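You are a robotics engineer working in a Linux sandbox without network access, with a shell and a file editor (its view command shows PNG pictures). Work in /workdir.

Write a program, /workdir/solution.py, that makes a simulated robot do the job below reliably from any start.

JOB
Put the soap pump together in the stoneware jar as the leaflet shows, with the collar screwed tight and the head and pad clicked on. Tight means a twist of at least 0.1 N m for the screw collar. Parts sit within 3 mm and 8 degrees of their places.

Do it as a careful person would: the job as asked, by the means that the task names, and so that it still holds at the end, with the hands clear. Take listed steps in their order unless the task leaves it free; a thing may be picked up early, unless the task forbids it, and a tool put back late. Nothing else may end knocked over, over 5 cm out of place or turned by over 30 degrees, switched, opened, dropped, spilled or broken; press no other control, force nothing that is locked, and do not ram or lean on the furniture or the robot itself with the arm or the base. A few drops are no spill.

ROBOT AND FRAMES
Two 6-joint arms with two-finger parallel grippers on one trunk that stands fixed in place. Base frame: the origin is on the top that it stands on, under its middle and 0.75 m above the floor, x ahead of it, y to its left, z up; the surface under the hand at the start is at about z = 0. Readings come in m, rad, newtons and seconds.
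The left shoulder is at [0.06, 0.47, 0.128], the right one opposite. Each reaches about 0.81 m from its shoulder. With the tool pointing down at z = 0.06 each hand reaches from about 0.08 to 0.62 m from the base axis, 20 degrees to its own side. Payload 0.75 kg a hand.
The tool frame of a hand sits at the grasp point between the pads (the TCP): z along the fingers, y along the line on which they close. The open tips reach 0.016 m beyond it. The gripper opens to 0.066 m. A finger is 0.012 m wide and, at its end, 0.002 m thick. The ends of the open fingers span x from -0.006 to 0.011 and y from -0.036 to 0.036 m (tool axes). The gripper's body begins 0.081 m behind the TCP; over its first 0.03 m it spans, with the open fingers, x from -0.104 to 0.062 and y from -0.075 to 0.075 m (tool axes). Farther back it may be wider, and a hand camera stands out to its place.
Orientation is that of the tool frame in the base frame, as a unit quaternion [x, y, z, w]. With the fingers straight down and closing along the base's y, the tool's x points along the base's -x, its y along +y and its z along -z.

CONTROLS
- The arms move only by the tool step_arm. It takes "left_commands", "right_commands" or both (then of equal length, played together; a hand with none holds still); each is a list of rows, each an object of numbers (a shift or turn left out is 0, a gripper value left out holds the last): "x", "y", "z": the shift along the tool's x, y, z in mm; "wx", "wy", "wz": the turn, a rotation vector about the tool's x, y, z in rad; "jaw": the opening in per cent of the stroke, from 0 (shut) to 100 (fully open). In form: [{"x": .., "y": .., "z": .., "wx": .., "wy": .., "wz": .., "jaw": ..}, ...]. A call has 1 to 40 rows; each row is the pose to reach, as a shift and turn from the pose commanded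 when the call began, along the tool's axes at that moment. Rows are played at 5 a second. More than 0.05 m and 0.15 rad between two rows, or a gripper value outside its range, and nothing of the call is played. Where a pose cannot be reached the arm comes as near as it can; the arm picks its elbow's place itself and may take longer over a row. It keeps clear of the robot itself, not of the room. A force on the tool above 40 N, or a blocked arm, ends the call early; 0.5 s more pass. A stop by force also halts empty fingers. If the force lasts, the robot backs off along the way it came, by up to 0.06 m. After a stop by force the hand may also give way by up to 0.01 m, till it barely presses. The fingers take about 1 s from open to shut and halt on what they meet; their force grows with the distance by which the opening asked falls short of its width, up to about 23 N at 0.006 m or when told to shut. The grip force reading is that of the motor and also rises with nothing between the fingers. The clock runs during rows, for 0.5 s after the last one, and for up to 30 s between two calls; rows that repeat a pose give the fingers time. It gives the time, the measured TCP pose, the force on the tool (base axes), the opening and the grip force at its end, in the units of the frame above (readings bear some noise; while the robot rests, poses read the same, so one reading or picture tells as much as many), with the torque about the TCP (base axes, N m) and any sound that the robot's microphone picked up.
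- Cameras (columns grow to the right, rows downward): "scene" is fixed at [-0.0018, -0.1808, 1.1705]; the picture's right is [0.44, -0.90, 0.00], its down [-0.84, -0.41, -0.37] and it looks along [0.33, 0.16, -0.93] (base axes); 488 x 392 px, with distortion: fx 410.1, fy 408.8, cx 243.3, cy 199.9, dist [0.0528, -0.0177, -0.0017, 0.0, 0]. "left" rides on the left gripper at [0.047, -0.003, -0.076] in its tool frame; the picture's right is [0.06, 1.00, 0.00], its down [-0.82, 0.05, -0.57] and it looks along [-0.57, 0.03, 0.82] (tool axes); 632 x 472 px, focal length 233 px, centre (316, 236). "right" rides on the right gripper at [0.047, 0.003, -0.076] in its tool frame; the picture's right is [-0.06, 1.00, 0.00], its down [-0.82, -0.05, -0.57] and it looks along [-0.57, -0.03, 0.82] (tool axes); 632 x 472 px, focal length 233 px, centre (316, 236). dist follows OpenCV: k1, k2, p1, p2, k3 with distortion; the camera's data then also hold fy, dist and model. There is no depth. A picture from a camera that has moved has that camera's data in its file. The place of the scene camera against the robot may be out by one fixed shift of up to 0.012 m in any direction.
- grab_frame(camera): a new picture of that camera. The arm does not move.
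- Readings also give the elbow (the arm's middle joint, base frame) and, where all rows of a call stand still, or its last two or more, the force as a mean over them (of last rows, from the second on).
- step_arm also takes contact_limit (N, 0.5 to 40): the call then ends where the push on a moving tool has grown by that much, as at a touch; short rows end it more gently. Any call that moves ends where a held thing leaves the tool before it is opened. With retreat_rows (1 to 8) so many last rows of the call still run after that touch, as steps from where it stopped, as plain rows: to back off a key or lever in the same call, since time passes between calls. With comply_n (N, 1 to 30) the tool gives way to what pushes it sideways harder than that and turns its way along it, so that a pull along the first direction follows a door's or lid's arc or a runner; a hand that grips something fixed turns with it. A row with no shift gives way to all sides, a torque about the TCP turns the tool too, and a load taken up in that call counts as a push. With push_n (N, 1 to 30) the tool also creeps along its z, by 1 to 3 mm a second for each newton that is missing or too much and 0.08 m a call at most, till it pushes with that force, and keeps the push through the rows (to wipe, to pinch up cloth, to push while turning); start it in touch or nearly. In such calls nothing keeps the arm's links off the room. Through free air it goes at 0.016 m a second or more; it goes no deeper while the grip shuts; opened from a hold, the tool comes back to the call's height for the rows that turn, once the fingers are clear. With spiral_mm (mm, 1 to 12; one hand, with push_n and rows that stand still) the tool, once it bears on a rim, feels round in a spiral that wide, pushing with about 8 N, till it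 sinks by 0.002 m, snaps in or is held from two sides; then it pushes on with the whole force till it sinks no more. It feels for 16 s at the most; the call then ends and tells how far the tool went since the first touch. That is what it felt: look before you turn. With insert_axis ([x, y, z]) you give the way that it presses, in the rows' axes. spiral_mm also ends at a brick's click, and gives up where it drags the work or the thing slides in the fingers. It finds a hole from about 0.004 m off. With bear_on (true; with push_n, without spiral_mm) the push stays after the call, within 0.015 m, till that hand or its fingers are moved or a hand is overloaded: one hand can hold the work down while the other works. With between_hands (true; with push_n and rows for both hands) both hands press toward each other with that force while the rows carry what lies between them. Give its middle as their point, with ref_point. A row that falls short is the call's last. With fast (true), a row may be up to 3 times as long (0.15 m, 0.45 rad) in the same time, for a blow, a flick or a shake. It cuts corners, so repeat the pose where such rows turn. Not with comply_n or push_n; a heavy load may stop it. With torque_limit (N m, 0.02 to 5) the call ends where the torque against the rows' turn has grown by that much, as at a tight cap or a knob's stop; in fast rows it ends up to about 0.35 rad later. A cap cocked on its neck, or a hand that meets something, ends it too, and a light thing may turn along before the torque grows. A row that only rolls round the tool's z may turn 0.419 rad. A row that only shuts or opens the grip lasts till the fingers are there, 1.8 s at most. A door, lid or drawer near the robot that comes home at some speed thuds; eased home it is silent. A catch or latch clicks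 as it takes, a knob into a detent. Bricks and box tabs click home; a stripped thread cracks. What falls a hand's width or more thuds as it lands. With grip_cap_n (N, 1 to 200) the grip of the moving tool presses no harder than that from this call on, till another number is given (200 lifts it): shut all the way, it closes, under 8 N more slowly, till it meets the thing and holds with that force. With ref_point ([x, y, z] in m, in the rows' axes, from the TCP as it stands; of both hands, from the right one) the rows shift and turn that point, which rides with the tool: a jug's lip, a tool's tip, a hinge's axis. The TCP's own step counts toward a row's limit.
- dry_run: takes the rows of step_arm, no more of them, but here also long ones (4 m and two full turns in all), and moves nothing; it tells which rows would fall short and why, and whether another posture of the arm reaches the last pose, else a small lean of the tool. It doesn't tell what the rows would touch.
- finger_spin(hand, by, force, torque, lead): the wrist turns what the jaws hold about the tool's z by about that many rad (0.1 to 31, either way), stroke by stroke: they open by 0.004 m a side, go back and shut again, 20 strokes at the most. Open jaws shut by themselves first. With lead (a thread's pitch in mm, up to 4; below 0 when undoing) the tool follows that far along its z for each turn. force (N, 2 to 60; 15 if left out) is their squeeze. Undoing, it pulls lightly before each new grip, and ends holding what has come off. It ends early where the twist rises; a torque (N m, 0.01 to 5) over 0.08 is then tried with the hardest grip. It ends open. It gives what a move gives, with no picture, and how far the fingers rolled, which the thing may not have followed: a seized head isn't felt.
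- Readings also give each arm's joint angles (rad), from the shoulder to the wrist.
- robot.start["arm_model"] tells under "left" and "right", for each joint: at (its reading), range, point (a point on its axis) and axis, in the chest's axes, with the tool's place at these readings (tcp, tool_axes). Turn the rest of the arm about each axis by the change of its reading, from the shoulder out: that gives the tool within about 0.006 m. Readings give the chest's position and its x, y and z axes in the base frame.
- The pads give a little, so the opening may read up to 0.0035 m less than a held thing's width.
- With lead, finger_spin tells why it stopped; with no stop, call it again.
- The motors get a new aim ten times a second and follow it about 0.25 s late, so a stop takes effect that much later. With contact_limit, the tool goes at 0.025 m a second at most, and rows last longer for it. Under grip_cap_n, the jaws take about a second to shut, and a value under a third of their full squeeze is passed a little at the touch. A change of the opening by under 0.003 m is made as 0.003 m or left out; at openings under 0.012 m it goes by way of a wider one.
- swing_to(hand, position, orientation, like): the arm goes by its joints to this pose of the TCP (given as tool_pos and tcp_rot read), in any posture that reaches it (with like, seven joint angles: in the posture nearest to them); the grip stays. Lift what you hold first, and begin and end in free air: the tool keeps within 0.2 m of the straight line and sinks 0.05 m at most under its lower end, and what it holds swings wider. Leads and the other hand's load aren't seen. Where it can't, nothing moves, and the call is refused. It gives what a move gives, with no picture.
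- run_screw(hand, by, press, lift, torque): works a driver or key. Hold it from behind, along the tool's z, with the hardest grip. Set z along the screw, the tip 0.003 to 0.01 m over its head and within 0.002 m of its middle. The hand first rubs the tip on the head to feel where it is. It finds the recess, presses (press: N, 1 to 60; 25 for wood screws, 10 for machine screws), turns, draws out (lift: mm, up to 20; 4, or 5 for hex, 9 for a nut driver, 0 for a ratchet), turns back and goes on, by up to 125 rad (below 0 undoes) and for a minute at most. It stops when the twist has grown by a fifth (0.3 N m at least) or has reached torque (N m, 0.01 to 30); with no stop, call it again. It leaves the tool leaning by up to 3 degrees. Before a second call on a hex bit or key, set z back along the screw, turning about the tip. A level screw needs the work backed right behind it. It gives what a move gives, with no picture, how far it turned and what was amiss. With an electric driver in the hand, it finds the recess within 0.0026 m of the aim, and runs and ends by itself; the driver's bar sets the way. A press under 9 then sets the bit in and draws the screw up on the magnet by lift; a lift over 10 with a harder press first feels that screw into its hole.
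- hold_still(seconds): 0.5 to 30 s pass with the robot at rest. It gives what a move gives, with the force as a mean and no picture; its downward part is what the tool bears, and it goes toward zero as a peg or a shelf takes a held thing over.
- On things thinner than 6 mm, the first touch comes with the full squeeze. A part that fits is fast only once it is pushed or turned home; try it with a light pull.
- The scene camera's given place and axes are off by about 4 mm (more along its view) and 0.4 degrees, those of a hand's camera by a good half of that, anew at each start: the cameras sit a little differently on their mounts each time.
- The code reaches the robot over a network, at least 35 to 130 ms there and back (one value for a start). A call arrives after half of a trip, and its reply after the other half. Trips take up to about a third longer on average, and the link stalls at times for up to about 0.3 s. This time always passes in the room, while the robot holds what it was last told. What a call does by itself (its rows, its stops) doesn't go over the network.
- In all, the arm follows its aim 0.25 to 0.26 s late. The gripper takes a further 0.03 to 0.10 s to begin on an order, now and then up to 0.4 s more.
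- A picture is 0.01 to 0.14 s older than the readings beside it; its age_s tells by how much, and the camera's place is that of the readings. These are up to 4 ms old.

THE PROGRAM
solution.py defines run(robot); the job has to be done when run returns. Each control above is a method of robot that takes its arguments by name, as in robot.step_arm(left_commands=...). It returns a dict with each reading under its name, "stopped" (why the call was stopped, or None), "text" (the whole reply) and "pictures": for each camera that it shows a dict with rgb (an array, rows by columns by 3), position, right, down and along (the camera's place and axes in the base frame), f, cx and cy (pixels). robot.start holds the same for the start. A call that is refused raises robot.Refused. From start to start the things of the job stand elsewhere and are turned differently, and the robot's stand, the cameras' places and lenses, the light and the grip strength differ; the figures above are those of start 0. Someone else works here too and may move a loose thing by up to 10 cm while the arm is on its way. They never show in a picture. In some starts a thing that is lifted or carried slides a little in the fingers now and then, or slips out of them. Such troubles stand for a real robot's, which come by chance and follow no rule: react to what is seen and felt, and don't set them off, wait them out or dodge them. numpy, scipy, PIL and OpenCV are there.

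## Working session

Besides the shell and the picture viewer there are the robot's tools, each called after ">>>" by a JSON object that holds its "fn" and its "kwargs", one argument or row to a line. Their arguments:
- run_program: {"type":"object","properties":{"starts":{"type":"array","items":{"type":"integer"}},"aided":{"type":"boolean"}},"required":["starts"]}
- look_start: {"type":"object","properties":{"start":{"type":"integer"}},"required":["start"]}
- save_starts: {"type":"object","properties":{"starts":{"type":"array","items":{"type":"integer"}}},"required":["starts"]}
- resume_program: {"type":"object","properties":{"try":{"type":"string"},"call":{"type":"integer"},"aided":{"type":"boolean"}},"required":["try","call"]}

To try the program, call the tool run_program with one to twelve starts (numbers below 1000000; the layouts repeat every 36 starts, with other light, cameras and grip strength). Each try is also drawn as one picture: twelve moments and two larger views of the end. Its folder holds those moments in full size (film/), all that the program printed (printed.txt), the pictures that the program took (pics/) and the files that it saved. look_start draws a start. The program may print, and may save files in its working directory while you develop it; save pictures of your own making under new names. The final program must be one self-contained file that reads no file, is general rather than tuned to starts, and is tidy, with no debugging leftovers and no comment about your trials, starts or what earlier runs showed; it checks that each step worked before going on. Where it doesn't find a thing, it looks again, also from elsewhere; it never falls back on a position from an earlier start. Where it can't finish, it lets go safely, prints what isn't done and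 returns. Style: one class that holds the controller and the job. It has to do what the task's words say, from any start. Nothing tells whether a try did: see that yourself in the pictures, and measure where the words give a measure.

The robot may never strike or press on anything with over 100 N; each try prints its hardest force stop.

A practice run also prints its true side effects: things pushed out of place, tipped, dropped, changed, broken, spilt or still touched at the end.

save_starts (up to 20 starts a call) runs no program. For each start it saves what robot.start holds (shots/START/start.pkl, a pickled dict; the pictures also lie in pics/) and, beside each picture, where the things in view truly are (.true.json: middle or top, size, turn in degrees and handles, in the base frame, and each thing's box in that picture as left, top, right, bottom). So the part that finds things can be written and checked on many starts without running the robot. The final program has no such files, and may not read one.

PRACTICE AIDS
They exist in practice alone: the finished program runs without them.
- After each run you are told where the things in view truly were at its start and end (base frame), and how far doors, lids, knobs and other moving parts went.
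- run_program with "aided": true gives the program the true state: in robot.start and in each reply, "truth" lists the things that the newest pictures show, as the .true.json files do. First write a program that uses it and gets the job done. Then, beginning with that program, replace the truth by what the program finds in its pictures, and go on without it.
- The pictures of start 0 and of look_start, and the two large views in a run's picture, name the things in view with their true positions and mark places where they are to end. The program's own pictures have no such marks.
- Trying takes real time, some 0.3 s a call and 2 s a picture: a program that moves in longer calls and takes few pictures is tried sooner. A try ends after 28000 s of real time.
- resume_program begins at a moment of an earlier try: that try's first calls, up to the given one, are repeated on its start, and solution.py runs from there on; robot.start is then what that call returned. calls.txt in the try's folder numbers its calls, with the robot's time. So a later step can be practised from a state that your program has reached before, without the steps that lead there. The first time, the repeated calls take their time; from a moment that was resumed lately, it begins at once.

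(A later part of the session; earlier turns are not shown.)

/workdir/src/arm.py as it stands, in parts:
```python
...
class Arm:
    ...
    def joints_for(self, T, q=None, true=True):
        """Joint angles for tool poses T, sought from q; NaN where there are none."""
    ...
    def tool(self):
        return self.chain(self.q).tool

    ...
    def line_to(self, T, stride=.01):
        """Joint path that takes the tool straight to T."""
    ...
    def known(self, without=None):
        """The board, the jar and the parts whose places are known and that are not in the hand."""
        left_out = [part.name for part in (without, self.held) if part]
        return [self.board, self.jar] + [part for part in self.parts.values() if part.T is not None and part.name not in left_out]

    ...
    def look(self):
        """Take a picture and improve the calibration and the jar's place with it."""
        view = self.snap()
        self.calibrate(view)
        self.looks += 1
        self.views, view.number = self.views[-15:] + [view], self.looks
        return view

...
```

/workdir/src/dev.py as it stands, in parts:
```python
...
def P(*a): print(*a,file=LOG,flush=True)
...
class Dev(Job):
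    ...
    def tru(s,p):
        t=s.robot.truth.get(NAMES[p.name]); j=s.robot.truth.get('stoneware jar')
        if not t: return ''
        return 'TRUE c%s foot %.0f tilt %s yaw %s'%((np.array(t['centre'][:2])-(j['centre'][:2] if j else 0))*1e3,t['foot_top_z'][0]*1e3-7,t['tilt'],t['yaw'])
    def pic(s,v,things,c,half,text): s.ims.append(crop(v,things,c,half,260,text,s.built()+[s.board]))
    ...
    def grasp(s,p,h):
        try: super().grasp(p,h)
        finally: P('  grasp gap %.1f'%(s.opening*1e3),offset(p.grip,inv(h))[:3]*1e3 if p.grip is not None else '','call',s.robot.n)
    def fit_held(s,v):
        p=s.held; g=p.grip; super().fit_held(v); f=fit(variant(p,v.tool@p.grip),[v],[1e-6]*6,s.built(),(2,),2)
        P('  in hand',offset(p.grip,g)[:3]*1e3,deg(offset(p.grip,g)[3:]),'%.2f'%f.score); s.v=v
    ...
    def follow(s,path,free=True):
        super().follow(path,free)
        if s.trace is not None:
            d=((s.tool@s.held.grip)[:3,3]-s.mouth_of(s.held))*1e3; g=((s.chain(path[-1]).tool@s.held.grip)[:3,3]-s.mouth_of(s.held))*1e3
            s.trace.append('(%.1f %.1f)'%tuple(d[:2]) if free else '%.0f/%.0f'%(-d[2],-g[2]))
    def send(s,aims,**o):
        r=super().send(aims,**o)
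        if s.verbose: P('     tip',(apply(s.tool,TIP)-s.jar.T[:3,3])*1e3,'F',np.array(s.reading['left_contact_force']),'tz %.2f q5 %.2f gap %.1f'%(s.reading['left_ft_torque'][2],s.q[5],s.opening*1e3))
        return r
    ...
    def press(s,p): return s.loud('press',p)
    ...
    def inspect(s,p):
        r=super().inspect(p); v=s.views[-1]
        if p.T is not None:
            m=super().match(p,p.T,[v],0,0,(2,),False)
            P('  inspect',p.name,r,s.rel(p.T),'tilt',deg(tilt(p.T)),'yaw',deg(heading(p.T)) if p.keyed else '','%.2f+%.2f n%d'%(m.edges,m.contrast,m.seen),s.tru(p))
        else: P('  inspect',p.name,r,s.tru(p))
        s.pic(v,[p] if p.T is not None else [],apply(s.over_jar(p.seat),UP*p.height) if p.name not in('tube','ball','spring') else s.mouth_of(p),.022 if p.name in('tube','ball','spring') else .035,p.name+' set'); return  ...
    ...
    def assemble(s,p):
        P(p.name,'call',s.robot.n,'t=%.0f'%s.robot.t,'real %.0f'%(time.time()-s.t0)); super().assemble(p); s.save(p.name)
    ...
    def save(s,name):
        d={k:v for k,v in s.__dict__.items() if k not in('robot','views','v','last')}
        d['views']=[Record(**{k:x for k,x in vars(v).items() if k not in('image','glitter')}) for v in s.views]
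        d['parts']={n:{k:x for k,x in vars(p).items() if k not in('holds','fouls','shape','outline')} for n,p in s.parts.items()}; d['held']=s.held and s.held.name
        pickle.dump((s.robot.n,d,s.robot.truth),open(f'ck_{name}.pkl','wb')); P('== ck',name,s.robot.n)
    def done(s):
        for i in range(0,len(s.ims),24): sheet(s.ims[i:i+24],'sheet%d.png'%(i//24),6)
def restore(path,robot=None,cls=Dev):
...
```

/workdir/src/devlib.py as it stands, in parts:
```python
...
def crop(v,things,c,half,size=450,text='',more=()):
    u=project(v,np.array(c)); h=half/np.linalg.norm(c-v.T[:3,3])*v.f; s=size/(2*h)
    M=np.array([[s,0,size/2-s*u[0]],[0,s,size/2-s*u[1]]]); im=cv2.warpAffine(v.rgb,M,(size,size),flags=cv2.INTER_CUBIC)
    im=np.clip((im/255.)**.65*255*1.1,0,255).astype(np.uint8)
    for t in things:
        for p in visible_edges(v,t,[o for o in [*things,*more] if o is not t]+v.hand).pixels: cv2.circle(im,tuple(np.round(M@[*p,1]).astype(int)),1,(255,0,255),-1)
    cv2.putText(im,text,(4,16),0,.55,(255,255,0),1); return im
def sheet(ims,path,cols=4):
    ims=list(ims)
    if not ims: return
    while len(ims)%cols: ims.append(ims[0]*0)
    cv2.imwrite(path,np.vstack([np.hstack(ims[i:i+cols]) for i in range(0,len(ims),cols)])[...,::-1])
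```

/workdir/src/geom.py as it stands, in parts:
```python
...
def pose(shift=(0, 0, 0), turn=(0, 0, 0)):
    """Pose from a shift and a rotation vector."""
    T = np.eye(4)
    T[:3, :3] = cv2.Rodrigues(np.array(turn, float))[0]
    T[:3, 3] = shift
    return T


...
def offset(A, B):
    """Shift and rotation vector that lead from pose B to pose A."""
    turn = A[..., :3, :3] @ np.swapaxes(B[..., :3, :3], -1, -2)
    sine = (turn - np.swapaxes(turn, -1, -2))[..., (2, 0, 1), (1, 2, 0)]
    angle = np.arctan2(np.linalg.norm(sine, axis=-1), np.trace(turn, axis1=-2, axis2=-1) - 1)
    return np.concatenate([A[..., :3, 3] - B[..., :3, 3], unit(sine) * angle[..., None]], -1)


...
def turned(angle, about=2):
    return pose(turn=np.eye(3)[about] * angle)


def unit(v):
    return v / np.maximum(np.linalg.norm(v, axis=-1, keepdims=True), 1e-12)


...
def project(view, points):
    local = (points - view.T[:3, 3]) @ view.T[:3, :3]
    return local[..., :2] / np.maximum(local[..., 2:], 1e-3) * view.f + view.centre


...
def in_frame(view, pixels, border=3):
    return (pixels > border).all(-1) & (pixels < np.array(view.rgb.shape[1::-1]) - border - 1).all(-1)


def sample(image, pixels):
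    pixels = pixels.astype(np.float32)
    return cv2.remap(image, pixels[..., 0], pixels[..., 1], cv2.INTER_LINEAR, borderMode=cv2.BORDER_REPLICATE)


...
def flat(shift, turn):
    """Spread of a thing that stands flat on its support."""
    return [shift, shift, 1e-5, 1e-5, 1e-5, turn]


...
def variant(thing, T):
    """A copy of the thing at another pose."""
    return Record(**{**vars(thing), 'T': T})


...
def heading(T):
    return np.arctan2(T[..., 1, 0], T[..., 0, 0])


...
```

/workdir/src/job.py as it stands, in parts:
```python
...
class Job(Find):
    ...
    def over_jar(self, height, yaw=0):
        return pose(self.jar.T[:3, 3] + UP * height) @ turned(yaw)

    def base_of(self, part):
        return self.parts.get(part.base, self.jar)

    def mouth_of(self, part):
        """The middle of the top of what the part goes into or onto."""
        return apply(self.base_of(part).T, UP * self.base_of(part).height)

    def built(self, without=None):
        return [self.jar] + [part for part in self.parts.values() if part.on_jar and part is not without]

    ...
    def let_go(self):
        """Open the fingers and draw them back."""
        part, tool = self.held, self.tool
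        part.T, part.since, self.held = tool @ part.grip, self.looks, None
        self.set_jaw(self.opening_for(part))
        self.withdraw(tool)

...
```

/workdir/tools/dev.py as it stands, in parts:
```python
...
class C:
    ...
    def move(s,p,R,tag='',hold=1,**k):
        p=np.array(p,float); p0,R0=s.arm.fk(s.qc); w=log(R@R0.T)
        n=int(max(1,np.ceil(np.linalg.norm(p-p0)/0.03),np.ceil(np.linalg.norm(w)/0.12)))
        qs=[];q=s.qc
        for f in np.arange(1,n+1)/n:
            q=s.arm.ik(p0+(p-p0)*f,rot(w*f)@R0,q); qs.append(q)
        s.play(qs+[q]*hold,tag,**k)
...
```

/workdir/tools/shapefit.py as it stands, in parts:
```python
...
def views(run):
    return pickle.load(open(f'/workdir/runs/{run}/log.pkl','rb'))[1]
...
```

View /workdir/runs/023_start0/sheet0.png

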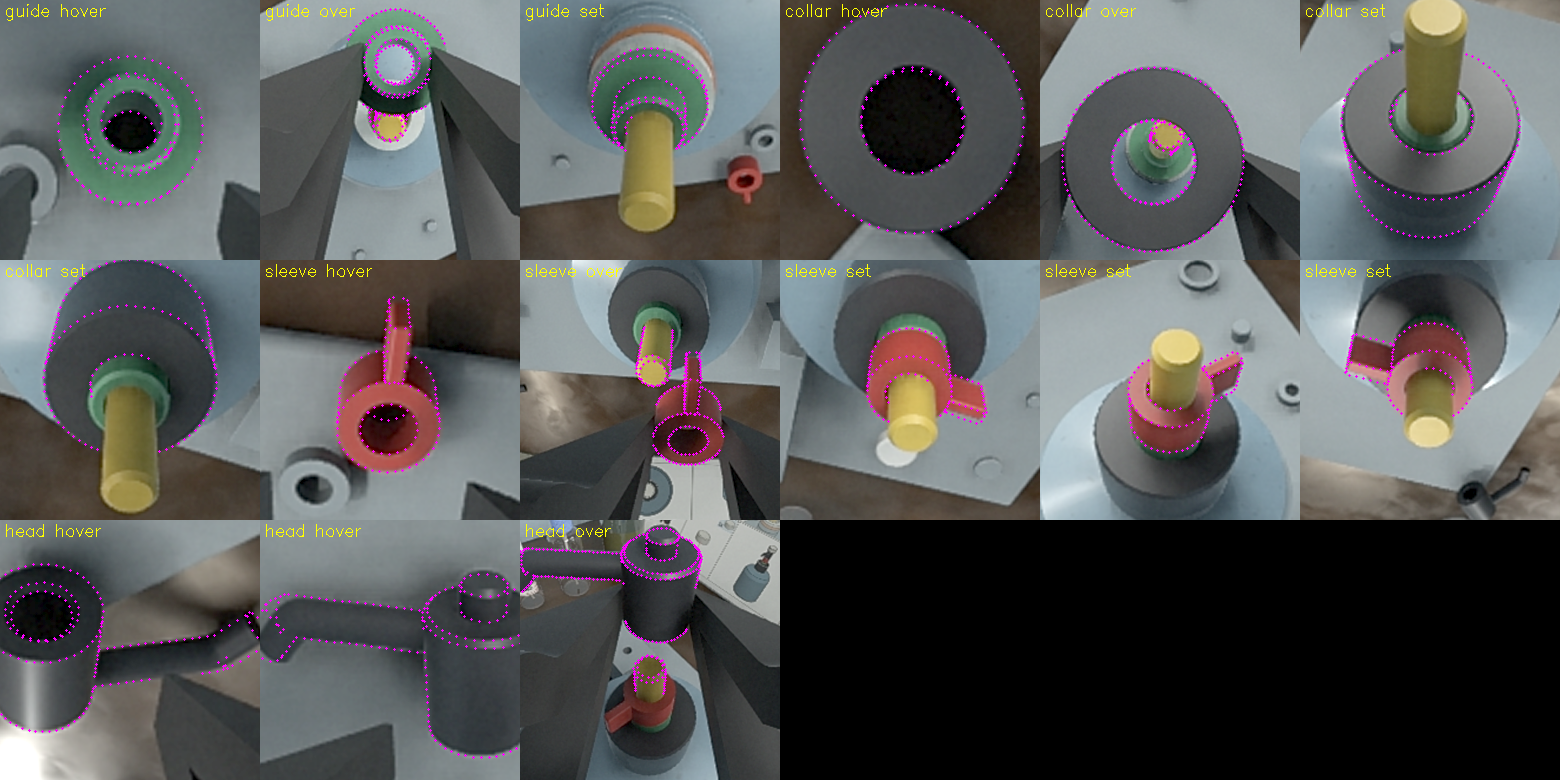

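View /workdir/runs/023_start0/film.png

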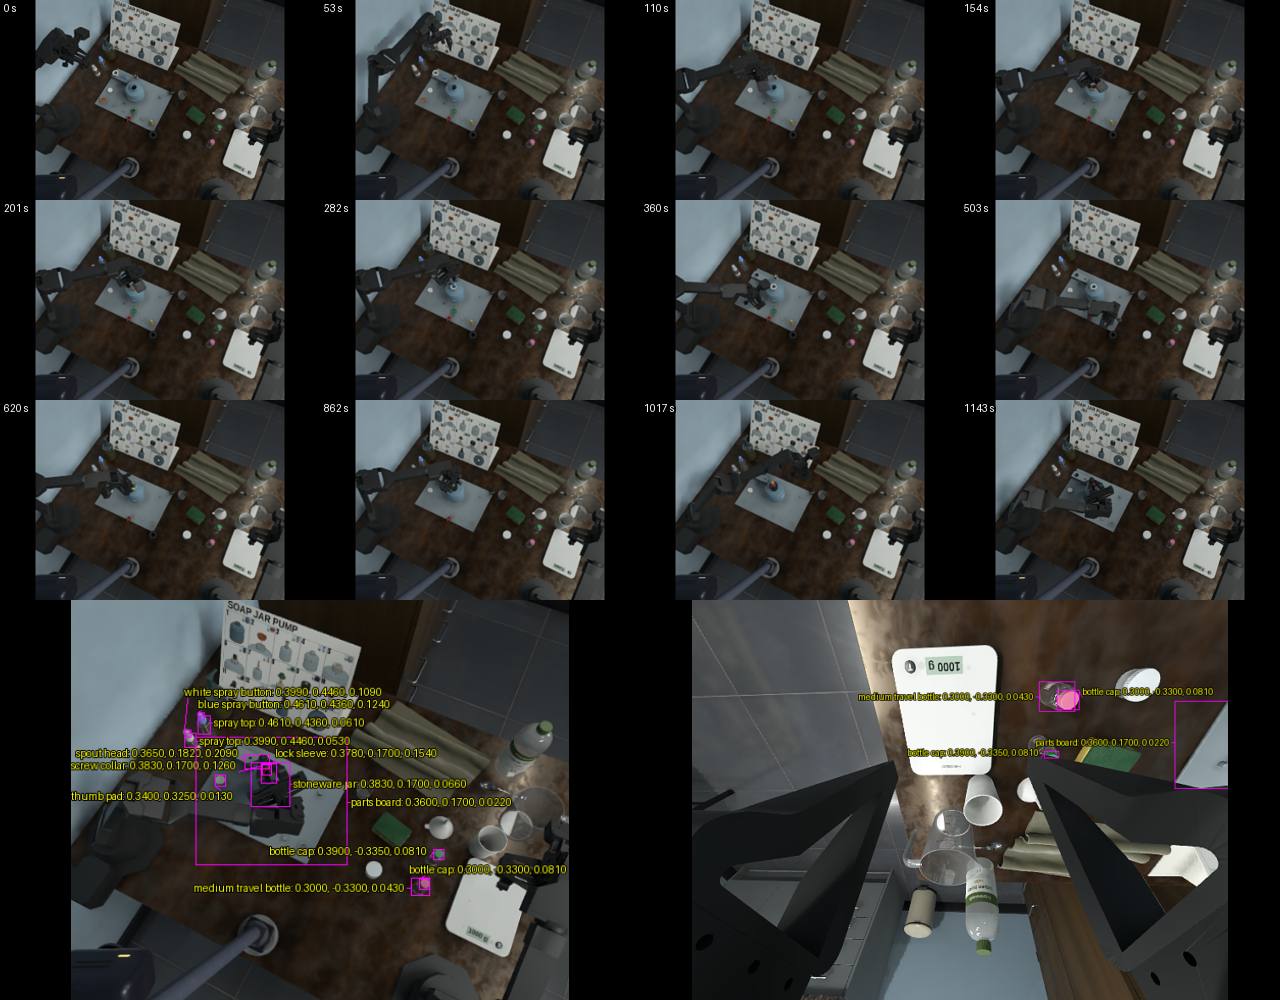

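```bash
cd /workdir; cat runs/022_start0/log.txt | cut -c1-220 | grep -v search; sed -n '400,440p' runs/023_start0/calls.txt | cut -c1-200
```

```text
  located seal [-114.8  155.4    0.5] tilt 2 looks +0 2s TRUE c[-115.  155.] foot 0 tilt 0 yaw -90.0
  located barrel [ 53.5 159.5   0.5] tilt 2 looks +0 3s TRUE c[ 55. 160.] foot 0 tilt 0 yaw -90.0
  located tube [57.  97.3  0.3] tilt 3 looks +0 2s TRUE c[ 55. 100.] foot 0 tilt 0 yaw -90.0
  located piston [-115.6 -164.8    0.3] tilt 1 looks +0 3s TRUE c[-115. -165.] foot 0 tilt 0 yaw -90.0
  located guide [-94.5 -38.8   0.3] tilt 2 looks +0 1s TRUE c[-94. -39.] foot 0 tilt 0 yaw -117.0
  located sleeve [-145.4  -34.8   14.4] tilt 178 looks +0 1s TRUE c[-150.  -35.] foot 0 tilt 0 yaw -88.0
  located pad [-39.8 154.8   0.6] tilt 2 looks +0 1s TRUE c[-40. 155.] foot 0 tilt 0 yaw -90.0
  located ball [-75.5  35.7   0. ] tilt 0 looks +0 1s TRUE c[-75.  36.] foot 0 tilt 0 yaw 45.0
  located spring [106.8  54.2   0.1] tilt 0 looks +0 6s TRUE c[106.  54.] foot 0 tilt 0 yaw 169.0
  located collar [-168.2 -200.8   -2. ] tilt 12 looks +0 1s TRUE c[-170. -203.] foot -8 tilt 10 yaw -24.0
  located head [  98.7 -177.9   13.4] tilt 91 looks +0 8s TRUE c[ 124. -177.] foot -15 tilt 90 yaw 45.0
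== ck begin 16
seal call 16 t=53 real 92
  plan seal lean 0 slant 2 
  confirm seal True [-0.4 -1.  -0.5] tilt 0 0.64+0.69
  grasp gap 5.9 [ 0.2  0.  -0.2] call 23
  in hand [-1.5  0.2  1.1] [-1 -1 -1] 0.62
  mouth [ -0.  -0. 118.] 0.00 call 26
  led (-0.7 -0.8) (-0.4 -0.1) 3/4 3/5 4/8
  inspect seal True [  0.1  -0.2 114. ] tilt 4 yaw  0.80+0.47 n220 TRUE c[0. 0.] foot 113 tilt 3 yaw -159.0
  press seal call 35
     tip [  0.4   0.3 135.3] F [0.2 0.  1.9] tz 0.06 q5 -1.23 gap 30.0
     tip [  1.   -0.1 128.2] F [ 4.9 -4.5  0.6] tz -0.04 q5 -1.23 gap 30.0
     tip [  0.5  -0.5 127.8] F [ 5.6 -3.9  0.8] tz -0.07 q5 -1.23 gap 30.0
     tip [ -0.3  -1.4 128.3] F [ 1.2 -1.1 -1.2] tz -0.10 q5 -1.23 gap 30.0
     tip [ -0.2  -1.  130. ] F [ 3.6 -2.2 -1.1] tz -0.08 q5 -1.23 gap 30.0
     tip [ -0.2  -1.2 127.5] F [ 0.5 -0.4  3.9] tz 0.05 q5 -1.23 gap 30.0
     tip [ -1.3  -0.1 127.8] F [ 4.4 -4.7  0. ] tz 0.03 q5 -1.23 gap 30.0
     tip [ -1.7  -0.1 125. ] F [-0.3  1.7  4.4] tz -0.03 q5 -1.23 gap 30.4
     tip [ -1.8  -0.3 123.7] F [ 1.6 -0.2 13.7] tz -0.03 q5 -1.22 gap 30.7
     tip [ -1.8  -0.3 123.6] F [-0.6  2.4 15.5] tz -0.02 q5 -1.22 gap 30.7
     tip [ -1.7  -0.3 123.5] F [ 1.2  0.5 22.7] tz -0.01 q5 -1.22 gap 30.7
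     tip [ -1.6  -0.3 123.4] F [-2.1  2.8 21.9] tz -0.04 q5 -1.22 gap 30.7
     tip [ -1.2  -0.4 142.2] F [ 0.6 -0.2 -2.3] tz 0.06 q5 -1.23 gap 30.0
  inspect seal True [  0.1   0.1 111.9] tilt 7 yaw  0.77+0.45 n218 TRUE c[ 0. -1.] foot 109 tilt 6 yaw -160.0
== ck seal 50
barrel call 50 t=159 real 264
  plan barrel lean 0 slant 2 
  confirm barrel True [ 0.8 -0.7 -0.5] tilt 0 0.70+0.72
  grasp gap 34.7 [ 0.4  0.  -1.2] call 56
  in hand [1.1 0.9 0. ] [-1  1  0] 0.71
  mouth [  0.7  -0.6 123.4] 0.65 call 58
  led (-0.5 -0.1) (-0.4 0.3) (-0.5 0.6) (0.0 -0.6) (0.9 1.4) (0.0 0.1) (-0.6 -0.3) 2/4 9/9 15/14 19/19 24/24 30/29 35/34 38/39 43/44 49/49 54/54 55/58 56/61 56/64
  inspect barrel True [ 1.1 -0.7 61.9] tilt 1 yaw  0.78+0.55 n107 TRUE c[ 0. -1.] foot 62 tilt 0 yaw -126.0
  press barrel call 83
     tip [  0.9   0.3 135.1] F [0.8 0.2 1.1] tz -0.04 q5 0.07 gap 26.7
     tip [ -0.1  -1.3 128.5] F [ 0.9 -0.2  0.8] tz -0.02 q5 0.07 gap 26.7
     tip [ -0.5  -1.5 127.2] F [-4.5  3.6 -0.7] tz 0.05 q5 0.07 gap 26.7
     tip [  0.3  -1.3 128.5] F [ 0.5  0.2 -3. ] tz 0.02 q5 0.07 gap 26.7
     tip [  0.4  -1.1 126.8] F [ 2.5 -1.  11.8] tz -0.01 q5 0.07 gap 26.7
     tip [  0.4  -1.1 126.8] F [ 2.   0.4 17.7] tz -0.11 q5 0.07 gap 26.7
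     tip [  0.4  -1.2 126.7] F [ 0.6  0.1 22.3] tz -0.08 q5 0.07 gap 26.7
     tip [  0.2  -0.3 147.7] F [ 0.7  0.  -1.4] tz 0.02 q5 0.07 gap 26.7
  inspect barrel True [ 0.8 -0.6 62.3] tilt 1 yaw  0.70+0.60 n126 TRUE c[ 0. -1.] foot 62 tilt 0 yaw -126.0
== ck barrel 93
tube call 93 t=246 real 425
  plan tube lean 0 slant 3 
  confirm tube True [-0.8  1.3 -0.3] tilt 0 0.55+0.67
  grasp gap 17.8 [ 0.2  0.  -1. ] call 100
  in hand [ 0.7 -0.3 -0.5] [0 0 0] 0.61
  mouth [ -0.2  -0.1 126.1] 0.73 call 102
  led (-0.8 0.4) (-0.9 -0.4) (-0.3 0.5) (-0.5 0.2) (-0.3 0.6) (0.7 0.6) (0.6 0.6) 4/4 10/9 14/14 19/19 23/24 29/29 33/34 41/39 45/44 49/49 54/54
  inspect tube True [-0.3  0.6 18.3] tilt 1 yaw  0.65+-0.00 n68 TRUE c[0. 0.] foot 15 tilt 1 yaw -118.0
== ck tube 124
ball call 124 t=300 real 506
  plan ball lean 30 slant 30 
  confirm ball False [ 0.5  0.8 -0. ] tilt 0 0.38+0.34
  located ball [-75.2  36.2   0. ] tilt 0 looks +2 19s TRUE c[-75.  36.] foot 0 tilt 0 yaw 45.0
  plan ball lean 30 slant 30 
  confirm ball False [ 0.1  0.3 -0. ] tilt 0 0.38+0.35
  located ball [-75.1  36.3  -0. ] tilt 0 looks +2 18s TRUE c[-75.  36.] foot 0 tilt 0 yaw 45.0
  plan ball lean 30 slant 30 
  confirm ball False [-0.3  0.1  0. ] tilt 0 0.39+0.36
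  located ball [-75.4  36.2   0. ] tilt 0 looks +2 18s TRUE c[-75.  36.] foot 0 tilt 0 yaw 45.0
  plan ball lean 30 slant 30 
  confirm ball True [ 0.2  0.2 -0. ] tilt 0 0.44+0.35
  grasp gap 12.2 [ 4.2 -0.   1.4] call 155
  in hand [-0.4  0.1  3.2] [0 0 0] 0.67
  mouth [ -0.   -0.2 126.3] 0.76 call 158
  led (0.7 0.5) (0.9 -0.2) (0.4 0.1) (1.8 -0.9) (-0.9 0.7) (0.5 1.6) (-0.6 0.3) 2/3
  inspect ball True [  0.3  -1.4 121.3] tilt 0 yaw  0.81+0.04 n28 TRUE c[ 0. -1.] foot 78 tilt 12 yaw 2.0
== ck ball 170
spring call 170 t=445 real 682
  plan spring lean 15 slant 15 
  confirm spring True [-0.2 -0.3 -0.1] tilt 0 0.66+0.50
  grasp gap 18.2 [-0.2  0.  -0.6] call 176
  in hand [ 0.6  0.1 -0.5] [ 0 -1  0] 0.70
  mouth [ -0.2   0.1 126.3] 0.72 call 178
  led (-0.2 0.2) (-0.9 0.3) (0.1 0.1) (0.9 -0.3) (-0.6 0.2) (-0.3 -0.0) (0.1 -0.2) 2/4 8/9 12/13
  inspect spring True [-0.1  0.  81.7] tilt 2 yaw  0.65+0.30 n31 TRUE c[ 0. -1.] foot 81 tilt 2 yaw 113.0
== ck spring 192
piston call 192 t=485 real 766
  plan piston lean 0 slant 1 
  confirm piston True [ 0.4 -0.  -0. ] tilt 1 0.54+0.29
  plan piston lean 0 slant 1 
  confirm piston True [-0.2  0.1 -0. ] tilt 1 0.56+0.29
  grasp gap 10.6 [-0.1  0.  -1.2] call 201
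  in hand [ 1.3 -0.3 -1.2] [0 0 0] 0.59
  mouth [  0.3  -0.2 126.2] 0.73 call 204
  led (-1.3 -1.6) (-0.6 -0.4) (-0.3 -0.3) (0.7 0.1) (0.1 0.6) (0.2 0.3) 3/4 6/9 7/10 9/13
  inspect piston True [  0.6  -0.3 118.2] tilt 4 yaw  0.70+0.76 n88 TRUE c[1. 0.] foot 115 tilt 2 yaw -121.0
  press piston call 218
     tip [  1.9   1.9 188.5] F [ 5.7 -3.7  2.3] tz 0.02 q5 1.27 gap 4.0
     tip [  3.    1.9 183.1] F [-0.2 -0.6  2. ] tz -0.08 q5 1.28 gap 4.0
     tip [  3.3   3.2 182.8] F [ 2.7 -1.8  1.5] tz 0.00 q5 1.28 gap 4.0
     tip [  2.6   2.7 182.1] F [ 4.8 -4.5  1.6] tz 0.00 q5 1.28 gap 4.0
     tip [  3.6   2.2 183.9] F [ 0.1  0.4 -2.2] tz 0.03 q5 1.28 gap 4.0
     tip [  2.9   2.3 181.6] F [ 5.8 -4.2  2.3] tz 0.00 q5 1.28 gap 4.0
     tip [  2.6   2.7 183.7] F [-0.6  0.3 -2.2] tz 0.03 q5 1.28 gap 4.0
     tip [  1.7   2.7 178.7] F [-1.4  0.9  6.9] tz -0.08 q5 1.28 gap 4.0
     tip [  1.1   1.9 172. ] F [-1.4  1.6 12.5] tz -0.06 q5 1.28 gap 4.3
     tip [  2.8   3.  190.1] F [-3.4  2.1 -2.4] tz 0.05 q5 1.27 gap 4.0
  inspect piston True [ -0.5  -0.7 110.7] tilt 1 yaw  0.61+0.35 n63 TRUE c[ 1. -1.] foot 109 tilt 1 yaw -121.0
== ck piston 230
guide call 230 t=569 real 917
  plan guide lean 15 slant 15 
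  confirm guide True [ 0.1 -0.3 -0.3] tilt 0 0.57+0.80
  grasp gap 30.0 [0.3 0.  0.2] call 236
rc/dev.py", line 108, in go
    if not p.on_jar and (only is None or p.name in only): s.assemble(p)
                                                          ~~~~~~~~~~^^^
  File "/workdir/src/dev.py", line 82, in assemble
    P(p.name,'call',s.robot.n,'t=%.0f'%s.robot.t,'real %.0f'%(time.time()-s.t0)); super().assemble(p); s.save(p.name)
                                                                                  ~~~~~~~~~~~~~~~~^^^
  File "/workdir/src/job.py", line 366, in assemble
    self.fetch(part)
    ~~~~~~~~~~^^^^^^
  File "/workdir/src/job.py", line 115, in fetch
    self.grasp(part, hold)
    ~~~~~~~~~~^^^^^^^^^^^^
  File "/workdir/src/dev.py", line 45, in grasp
    try: super().grasp(p,h)
         ~~~~~~~~~~~~~^^^^^
  File "/workdir/src/job.py", line 136, in grasp
    raise RuntimeError('the fingers missed the %s' % part.name)
RuntimeError: the fingers missed the guide

== ck fail 236
end call 236 real 942
400 1077.8 s step_arm
401 1080.0 s step_arm
402 1088.8 s step_arm
403 1092.5 s step_arm
404 1092.7 s grab_frame
405 1094.5 s step_arm
406 1095.7 s step_arm
407 1097.0 s step_arm
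408 1098.2 s step_arm
409 1099.4 s step_arm
410 1101.1 s step_arm
411 1102.7 s step_arm
412 1104.0 s step_arm
413 1105.2 s step_arm
414 1106.6 s step_arm
415 1108.2 s step_arm
416 1109.7 s step_arm
417 1110.9 s step_arm
418 1112.5 s step_arm
419 1114.1 s step_arm
420 1115.3 s step_arm
421 1116.5 s step_arm
422 1118.0 s step_arm
423 1119.6 s step_arm
424 1120.8 s step_arm
425 1122.1 s step_arm
426 1123.5 s step_arm
427 1125.1 s step_arm
428 1126.4 s step_arm
429 1127.6 s step_arm
430 1129.0 s step_arm
431 1130.7 s step_arm
432 1131.9 s step_arm
433 1133.3 s step_arm
434 1134.9 s step_arm
435 1136.2 s step_arm
436 1137.6 s step_arm
437 1139.2 s step_arm
438 1140.5 s step_arm
439 1141.7 s step_arm
440 1143.1 s step_arm
```

```bash
cd /workdir; cat solution.py
cat > solution.py <<'E'
import sys; sys.path.insert(0,'/workdir/src')
from dev import *
def run(robot):
    s=restore('/workdir/runs/023_start0/ck_fail.pkl',robot); data=[]
    try:
        p=s.held; b=s.base_of(p)
        v=s.look(); s.fit_held(v); fit(b,[v],[.4*MM]*3+[.02]*3,s.built(b)+[variant(p,v.tool@p.grip)],(5,3,2),2)
        mouth=s.mouth_of(p); s.pic(v,[variant(p,v.tool@p.grip),b],mouth,.03,'over'); turn=turned(heading(v.tool@p.grip)); hold=inv(p.grip)
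        at=lambda d: pose(mouth-UP*d)@turn@hold
        def rep(t):
            T=s.tool@p.grip; r=s.reading
            P(t,(T[:3,3]-mouth)*1e3,'turn',np.degrees(offset(T,turn)[3:]),'F',np.array(r['left_contact_force']),'T',np.round(np.array(r['left_ft_torque'])*100),'lag',(s.q-s.aim)*1e3,'gap %.1f'%(s.opening*1e3),s.tru(p))
            data.append((s.q,s.aim,r['left_contact_force'],r['left_ft_torque']))
        def shot(t):
            v=s.look(); s.pic(v,[variant(p,v.tool@p.grip),b],mouth,.03,t); rep('   shot'); return v
        s.move(at(-2.5*MM),.5*MM); rep('above'); shot('above')
        for d in (2,5): s.follow(s.line_to(at(d*MM),3*MM),free=False); rep('down')
        shot('rest')
        for i in range(22):
            depth=(mouth-(s.tool@p.grip)[:3,3])[2]
            aim=s.aim+s.joints_for(at(depth+3.5*MM),s.q)-s.q
            ok=s.send([(s.aim+aim)/2,aim,aim]); rep('push %d'%i)
            if i%4==3: shot('push %d'%i)
            if not ok or 'click' in s.reading['text'] or s.reading['left_contact_force'][2]>30: break
        shot('end')
        s.send(list(np.linspace(s.aim,s.q-s.lag.mean(0),5)[1:])); rep('relaxed')
        p.on_jar=True; s.let_go(); s.inspect(p); s.save('head_on')
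        s.press(p); s.inspect(p); s.save('head')
        s.assemble(s.parts['pad'])
    except Exception: P(traceback.format_exc()[-900:]); s.save('fail')
    finally: pickle.dump(data,open('data.pkl','wb')); s.done()
E
```

```text
import sys; sys.path.insert(0,'/workdir/src')
from dev import go
def run(robot): go(robot,'/workdir/runs/022_start0/ck_piston.pkl')
```

>>> {"fn": "resume_program", "kwargs": {
  "try": "023_start0",
  "call": 440,
  "aided": true
}}

```text
start 0: the program ran to its end; ended at 1051 s after 1 calls; force stops 0; side effects: none; picture: runs/024_start0/film.png
truly, at the start (base frame, m): neck seal middle [0.265, 0.325, 0.013], turned -90.0 degrees; pump barrel middle [0.435, 0.33, 0.039], turned -90.0 degrees; dip tube middle [0.435, 0.27, 0.04], turned -90.0 degrees; valve ball middle [0.305, 0.206, 0.014], turned 45.0 degrees; pump spring middle [0.486, 0.224, 0.021], turned 169.0 degrees; piston middle [0.265, 0.005, 0.038], turned -90.0 degrees; guide ring middle [0.286, 0.131, 0.017], turned -117.0 degrees; lock sleeve middle [0.23, 0.135, 0.014], turned -88.0 degrees; screw collar middle [0.21, -0.033, 0.017], turned -24.0 degrees; spout head middle [0.504, -0.007, 0.013], turned 45.0 degrees; thumb pad middle [0.34, 0.325, 0.013], turned -90.0 degrees; bottle cap middle [0.3, -0.33, 0.081], turned -85.0 degrees; white spray button middle [0.399, 0.446, 0.109], slid to -0.0 (shut 0.0, open 0.005); spray hood middle [0.399, 0.446, 0.106], turned -25.0 degrees; bottle cap middle [0.39, -0.335, 0.081], turned -95.0 degrees; blue spray button middle [0.461, 0.436, 0.124], slid to -0.0 (shut 0.0, open 0.005)
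truly, at the end (base frame, m): piston middle [0.379, 0.179, 0.147], turned 108.0 degrees; guide ring middle [0.379, 0.18, 0.137], turned 2.0 degrees; lock sleeve middle [0.229, 0.135, 0.014], turned -88.0 degrees; screw collar middle [0.379, 0.18, 0.126], turned 98.0 degrees; spout head middle [0.503, -0.007, 0.013], turned 43.0 degrees; thumb pad middle [0.34, 0.325, 0.013], turned -90.0 degrees; blue spray button middle [0.461, 0.436, 0.124], slid to -0.0 (shut 0.0, open 0.005); bottle cap middle [0.3, -0.33, 0.081], turned -85.0 degrees; white spray button middle [0.399, 0.446, 0.109], slid to -0.0 (shut 0.0, open 0.005); bottle cap middle [0.39, -0.335, 0.081], turned -95.0 degrees; stoneware jar middle [0.379, 0.18, 0.066], turned 140.0 degrees; spray top middle [0.461, 0.436, 0.061], turned 20.0 degrees; soap pump middle [0.562, 0.451, 0.163], slid to -0.0 (shut 0.0, open 0.011); spray top middle [0.399, 0.446, 0.053], turned -25.0 degrees; pump swivel middle [0.558, 0.451, 0.143], turned to 0.0 degrees (shut 0.0, open 360.0); medium travel bottle middle [0.3, -0.33, 0.043], turned -85.0 degrees
truly, parts that move: white spray button slides from 0 (shut) to 5 (open) mm: -0 at the start, -0 to -0 on the way, -0 at the end; blue spray button slides from 0 (shut) to 5 (open) mm: -0 at the start, -0 to -0 on the way, -0 at the end; soap pump slides from 0 (shut) to 11 (open) mm: -0 at the start, -0 to -0 on the way, -0 at the end; pump swivel turns from 0 (shut) to 360 (open) degrees: 0 at the start, 0 to 0 on the way, 0 at the end
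```

```bash
cd /workdir; cat runs/024_start0/log.txt | cut -c1-220; tail -5 runs/024_start0/calls.txt; sed -n '228,234p;286,292p;328,332p' runs/024_start0/calls.txt;  sed -n '228,234p;286,292p;328,332p' runs/023_start0/calls.txt; cat runs/024_start0/printed.txt | head
```

```text
  in hand [-0.2 -0.7 -0.1] [0 1 1] 0.14
Traceback (most recent call last):
  File "solution.py", line 16, in run
    s.move(at(-2.5*MM),.5*MM); rep('above'); shot('above')
    ~~~~~~^^^^^^^^^^^^^^^^^^^
  File "/workdir/src/arm.py", line 141, in move
    self.follow(self.line_to(T))
                ~~~~~~~~~~~~^^^
  File "/workdir/src/arm.py", line 135, in line_to
    raise RuntimeError('a pose is out of reach')
RuntimeError: a pose is out of reach

== ck fail 441
437 1046.3 s step_arm
438 1047.5 s step_arm
439 1048.7 s step_arm
440 1050.2 s step_arm
441 1050.7 s grab_frame
228 565.7 s step_arm
229 569.4 s step_arm
230 569.5 s grab_frame
231 579.8 s step_arm
232 581.0 s step_arm
233 581.2 s grab_frame
234 583.1 s step_arm
286 706.7 s step_arm
287 714.6 s step_arm
288 714.7 s grab_frame
289 723.5 s step_arm
290 725.6 s step_arm
291 727.8 s step_arm
292 730.2 s step_arm
328 883.8 s step_arm
329 884.0 s grab_frame
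330 885.0 s step_arm
331 886.0 s step_arm
332 886.1 s grab_frame
228 565.7 s step_arm
229 569.4 s step_arm
230 569.5 s grab_frame
231 579.8 s step_arm
232 581.0 s step_arm
233 581.2 s grab_frame
234 583.1 s step_arm
286 706.7 s step_arm
287 714.6 s step_arm
288 714.7 s grab_frame
289 723.5 s step_arm
290 725.6 s step_arm
291 727.8 s step_arm
292 730.2 s step_arm
328 892.5 s step_arm
329 892.6 s grab_frame
330 901.5 s step_arm
331 902.5 s step_arm
332 902.6 s grab_frame
```

```bash
cd /workdir
export OMP_NUM_THREADS=1 OPENBLAS_NUM_THREADS=1; cat > /tmp/l.py <<'E'
import sys; sys.path.insert(0,'/workdir/src')
from dev import *
rows=[]
def unwrap(s,v):
    az,z=np.meshgrid(np.radians(np.arange(0,360,.5)),np.arange(.07,.02,-.0005))
    n=np.stack([np.cos(az),np.sin(az),0*az],-1); pts=s.jar.T[:3,3]+n*.052+UP*z[...,None]
    face=(unit(v.T[:3,3]-pts)*n).sum(-1); px=project(v,pts)
    im=sample(v.rgb,px); im[~in_frame(v,px)|(face<.1)]=0
    return np.clip((im/255.)**.65*255*1.1,0,255).astype(np.uint8)
s=restore('runs/023_start0/ck_front.pkl'); cv2.imwrite('/tmp/f.png',s.views[-1].rgb[...,::-1])
rows.append(unwrap(s,s.views[-1]))
s=restore('runs/022_start0/ck_begin.pkl')
rows+=[unwrap(s,v) for v in s.views]
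s=restore('runs/022_start0/ck_piston.pkl')
rows+=[r for r in [unwrap(s,v) for v in s.views] if r[:,340:380].mean()>30][:4]
f=cv2.imread('/tmp/f.png')[...,::-1]
im=np.vstack(rows); im=np.hstack([im,np.vstack([f,np.zeros((len(im)-472,632,3),np.uint8)])])
cv2.imwrite('/tmp/u.png',im[...,::-1])
E
python /tmp/l.py
```

```text
(no output)
```

View /tmp/u.png

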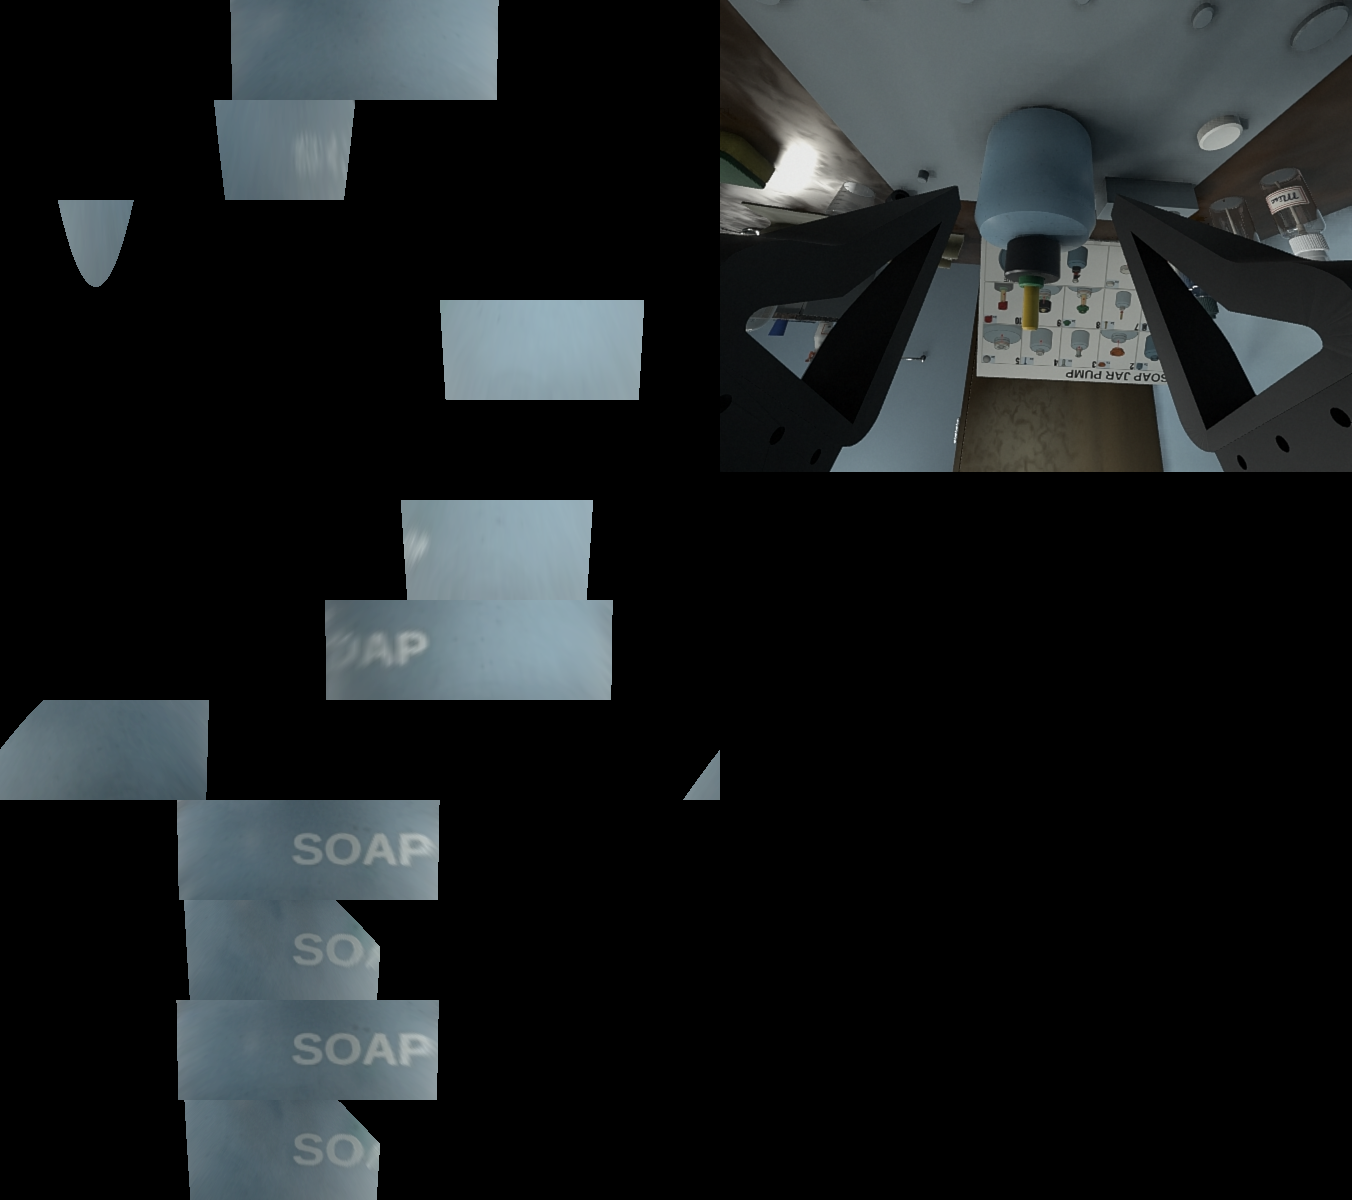

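```bash
cd /workdir; export OMP_NUM_THREADS=1 OPENBLAS_NUM_THREADS=1; cat > /tmp/b.py <<'E'
import sys; sys.path.insert(0,'/workdir/src')
from dev import *
ims=[]
for n in('tube','ball','spring'):
    s=restore(f'runs/022_start0/ck_{n}.pkl'); v=s.views[-1]; p=s.parts[n]; c=s.mouth_of(p); p.T=s.over_jar(p.seat); p.T[:2,3]=s.parts['barrel'].T[:2,3]
    print((v.T[:3,3]-c)*1e3)
    ims.append(crop(v,[],c,.02,400,n)); v.rgb=np.clip(v.rgb*4.,0,255).astype(np.uint8); ims.append(crop(v,[p],c,.02,400,n,s.built()))
sheet(ims[::2]+ims[1::2],'/tmp/b.png',3)
for ck in('022_start0/ck_begin','022_start0/ck_barrel','022_start0/ck_piston','023_start0/ck_sleeve'):
    s=restore(f'runs/{ck}.pkl'); out=[]
    for v in s.views:
        f=fit(variant(s.jar,s.jar.T),[v],flat(.001,1e-5),s.known()[:1]+s.known()[2:],(3,))
        g=fit(variant(s.jar,pose((.02,.02,0))@s.jar.T),[v],flat(.001,1e-5),s.known()[:1]+s.known()[2:],(3,))
        out.append('%d:%d/%d(%d)'%(v.support*100,f.score*100,g.score*100,f.seen))
    print(' '.join(out))
E
python /tmp/b.py
```

```text
[  0.5  -2.8 121.8]
[  1.4  -3.8 123.8]
[  1.2  -4.4 125. ]
64:60/11(196) 64:55/4(96) 61:52/6(286) 65:0/0(0) 63:56/12(285) 71:55/22(203) 66:40/7(56)
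64:63/10(153) 64:55/4(96) 61:45/5(230) 65:0/0(0) 63:51/11(230) 71:51/18(172) 66:41/7(56) 70:0/0(0) 55:42/5(177) 64:61/8(277) 63:61/5(250) 62:61/9(115) 57:38/9(186) 59:63/9(278) 59:49/9(268)
70:63/5(176) 58:60/11(342) 52:56/5(101) 69:62/4(173) 59:62/12(340) 52:56/6(103) 57:38/5(176) 59:38/9(188) 55:56/1(85) 55:37/17(156) 59:36/8(190) 64:47/0(13) 64:0/0(0) 62:43/8(195) 68:62/5(231) 67:56/5(232)
62:26/8(172) 68:49/6(199) 67:34/4(202) 55:26/6(96) 68:27/8(66) 66:23/4(211) 51:60/1(59) 69:19/4(129) 62:39/7(193) 57:57/13(206) 55:52/10(212) 45:49/6(178) 63:54/8(119) 61:42/6(203) 68:59/6(203) 65:62/7(207)
```

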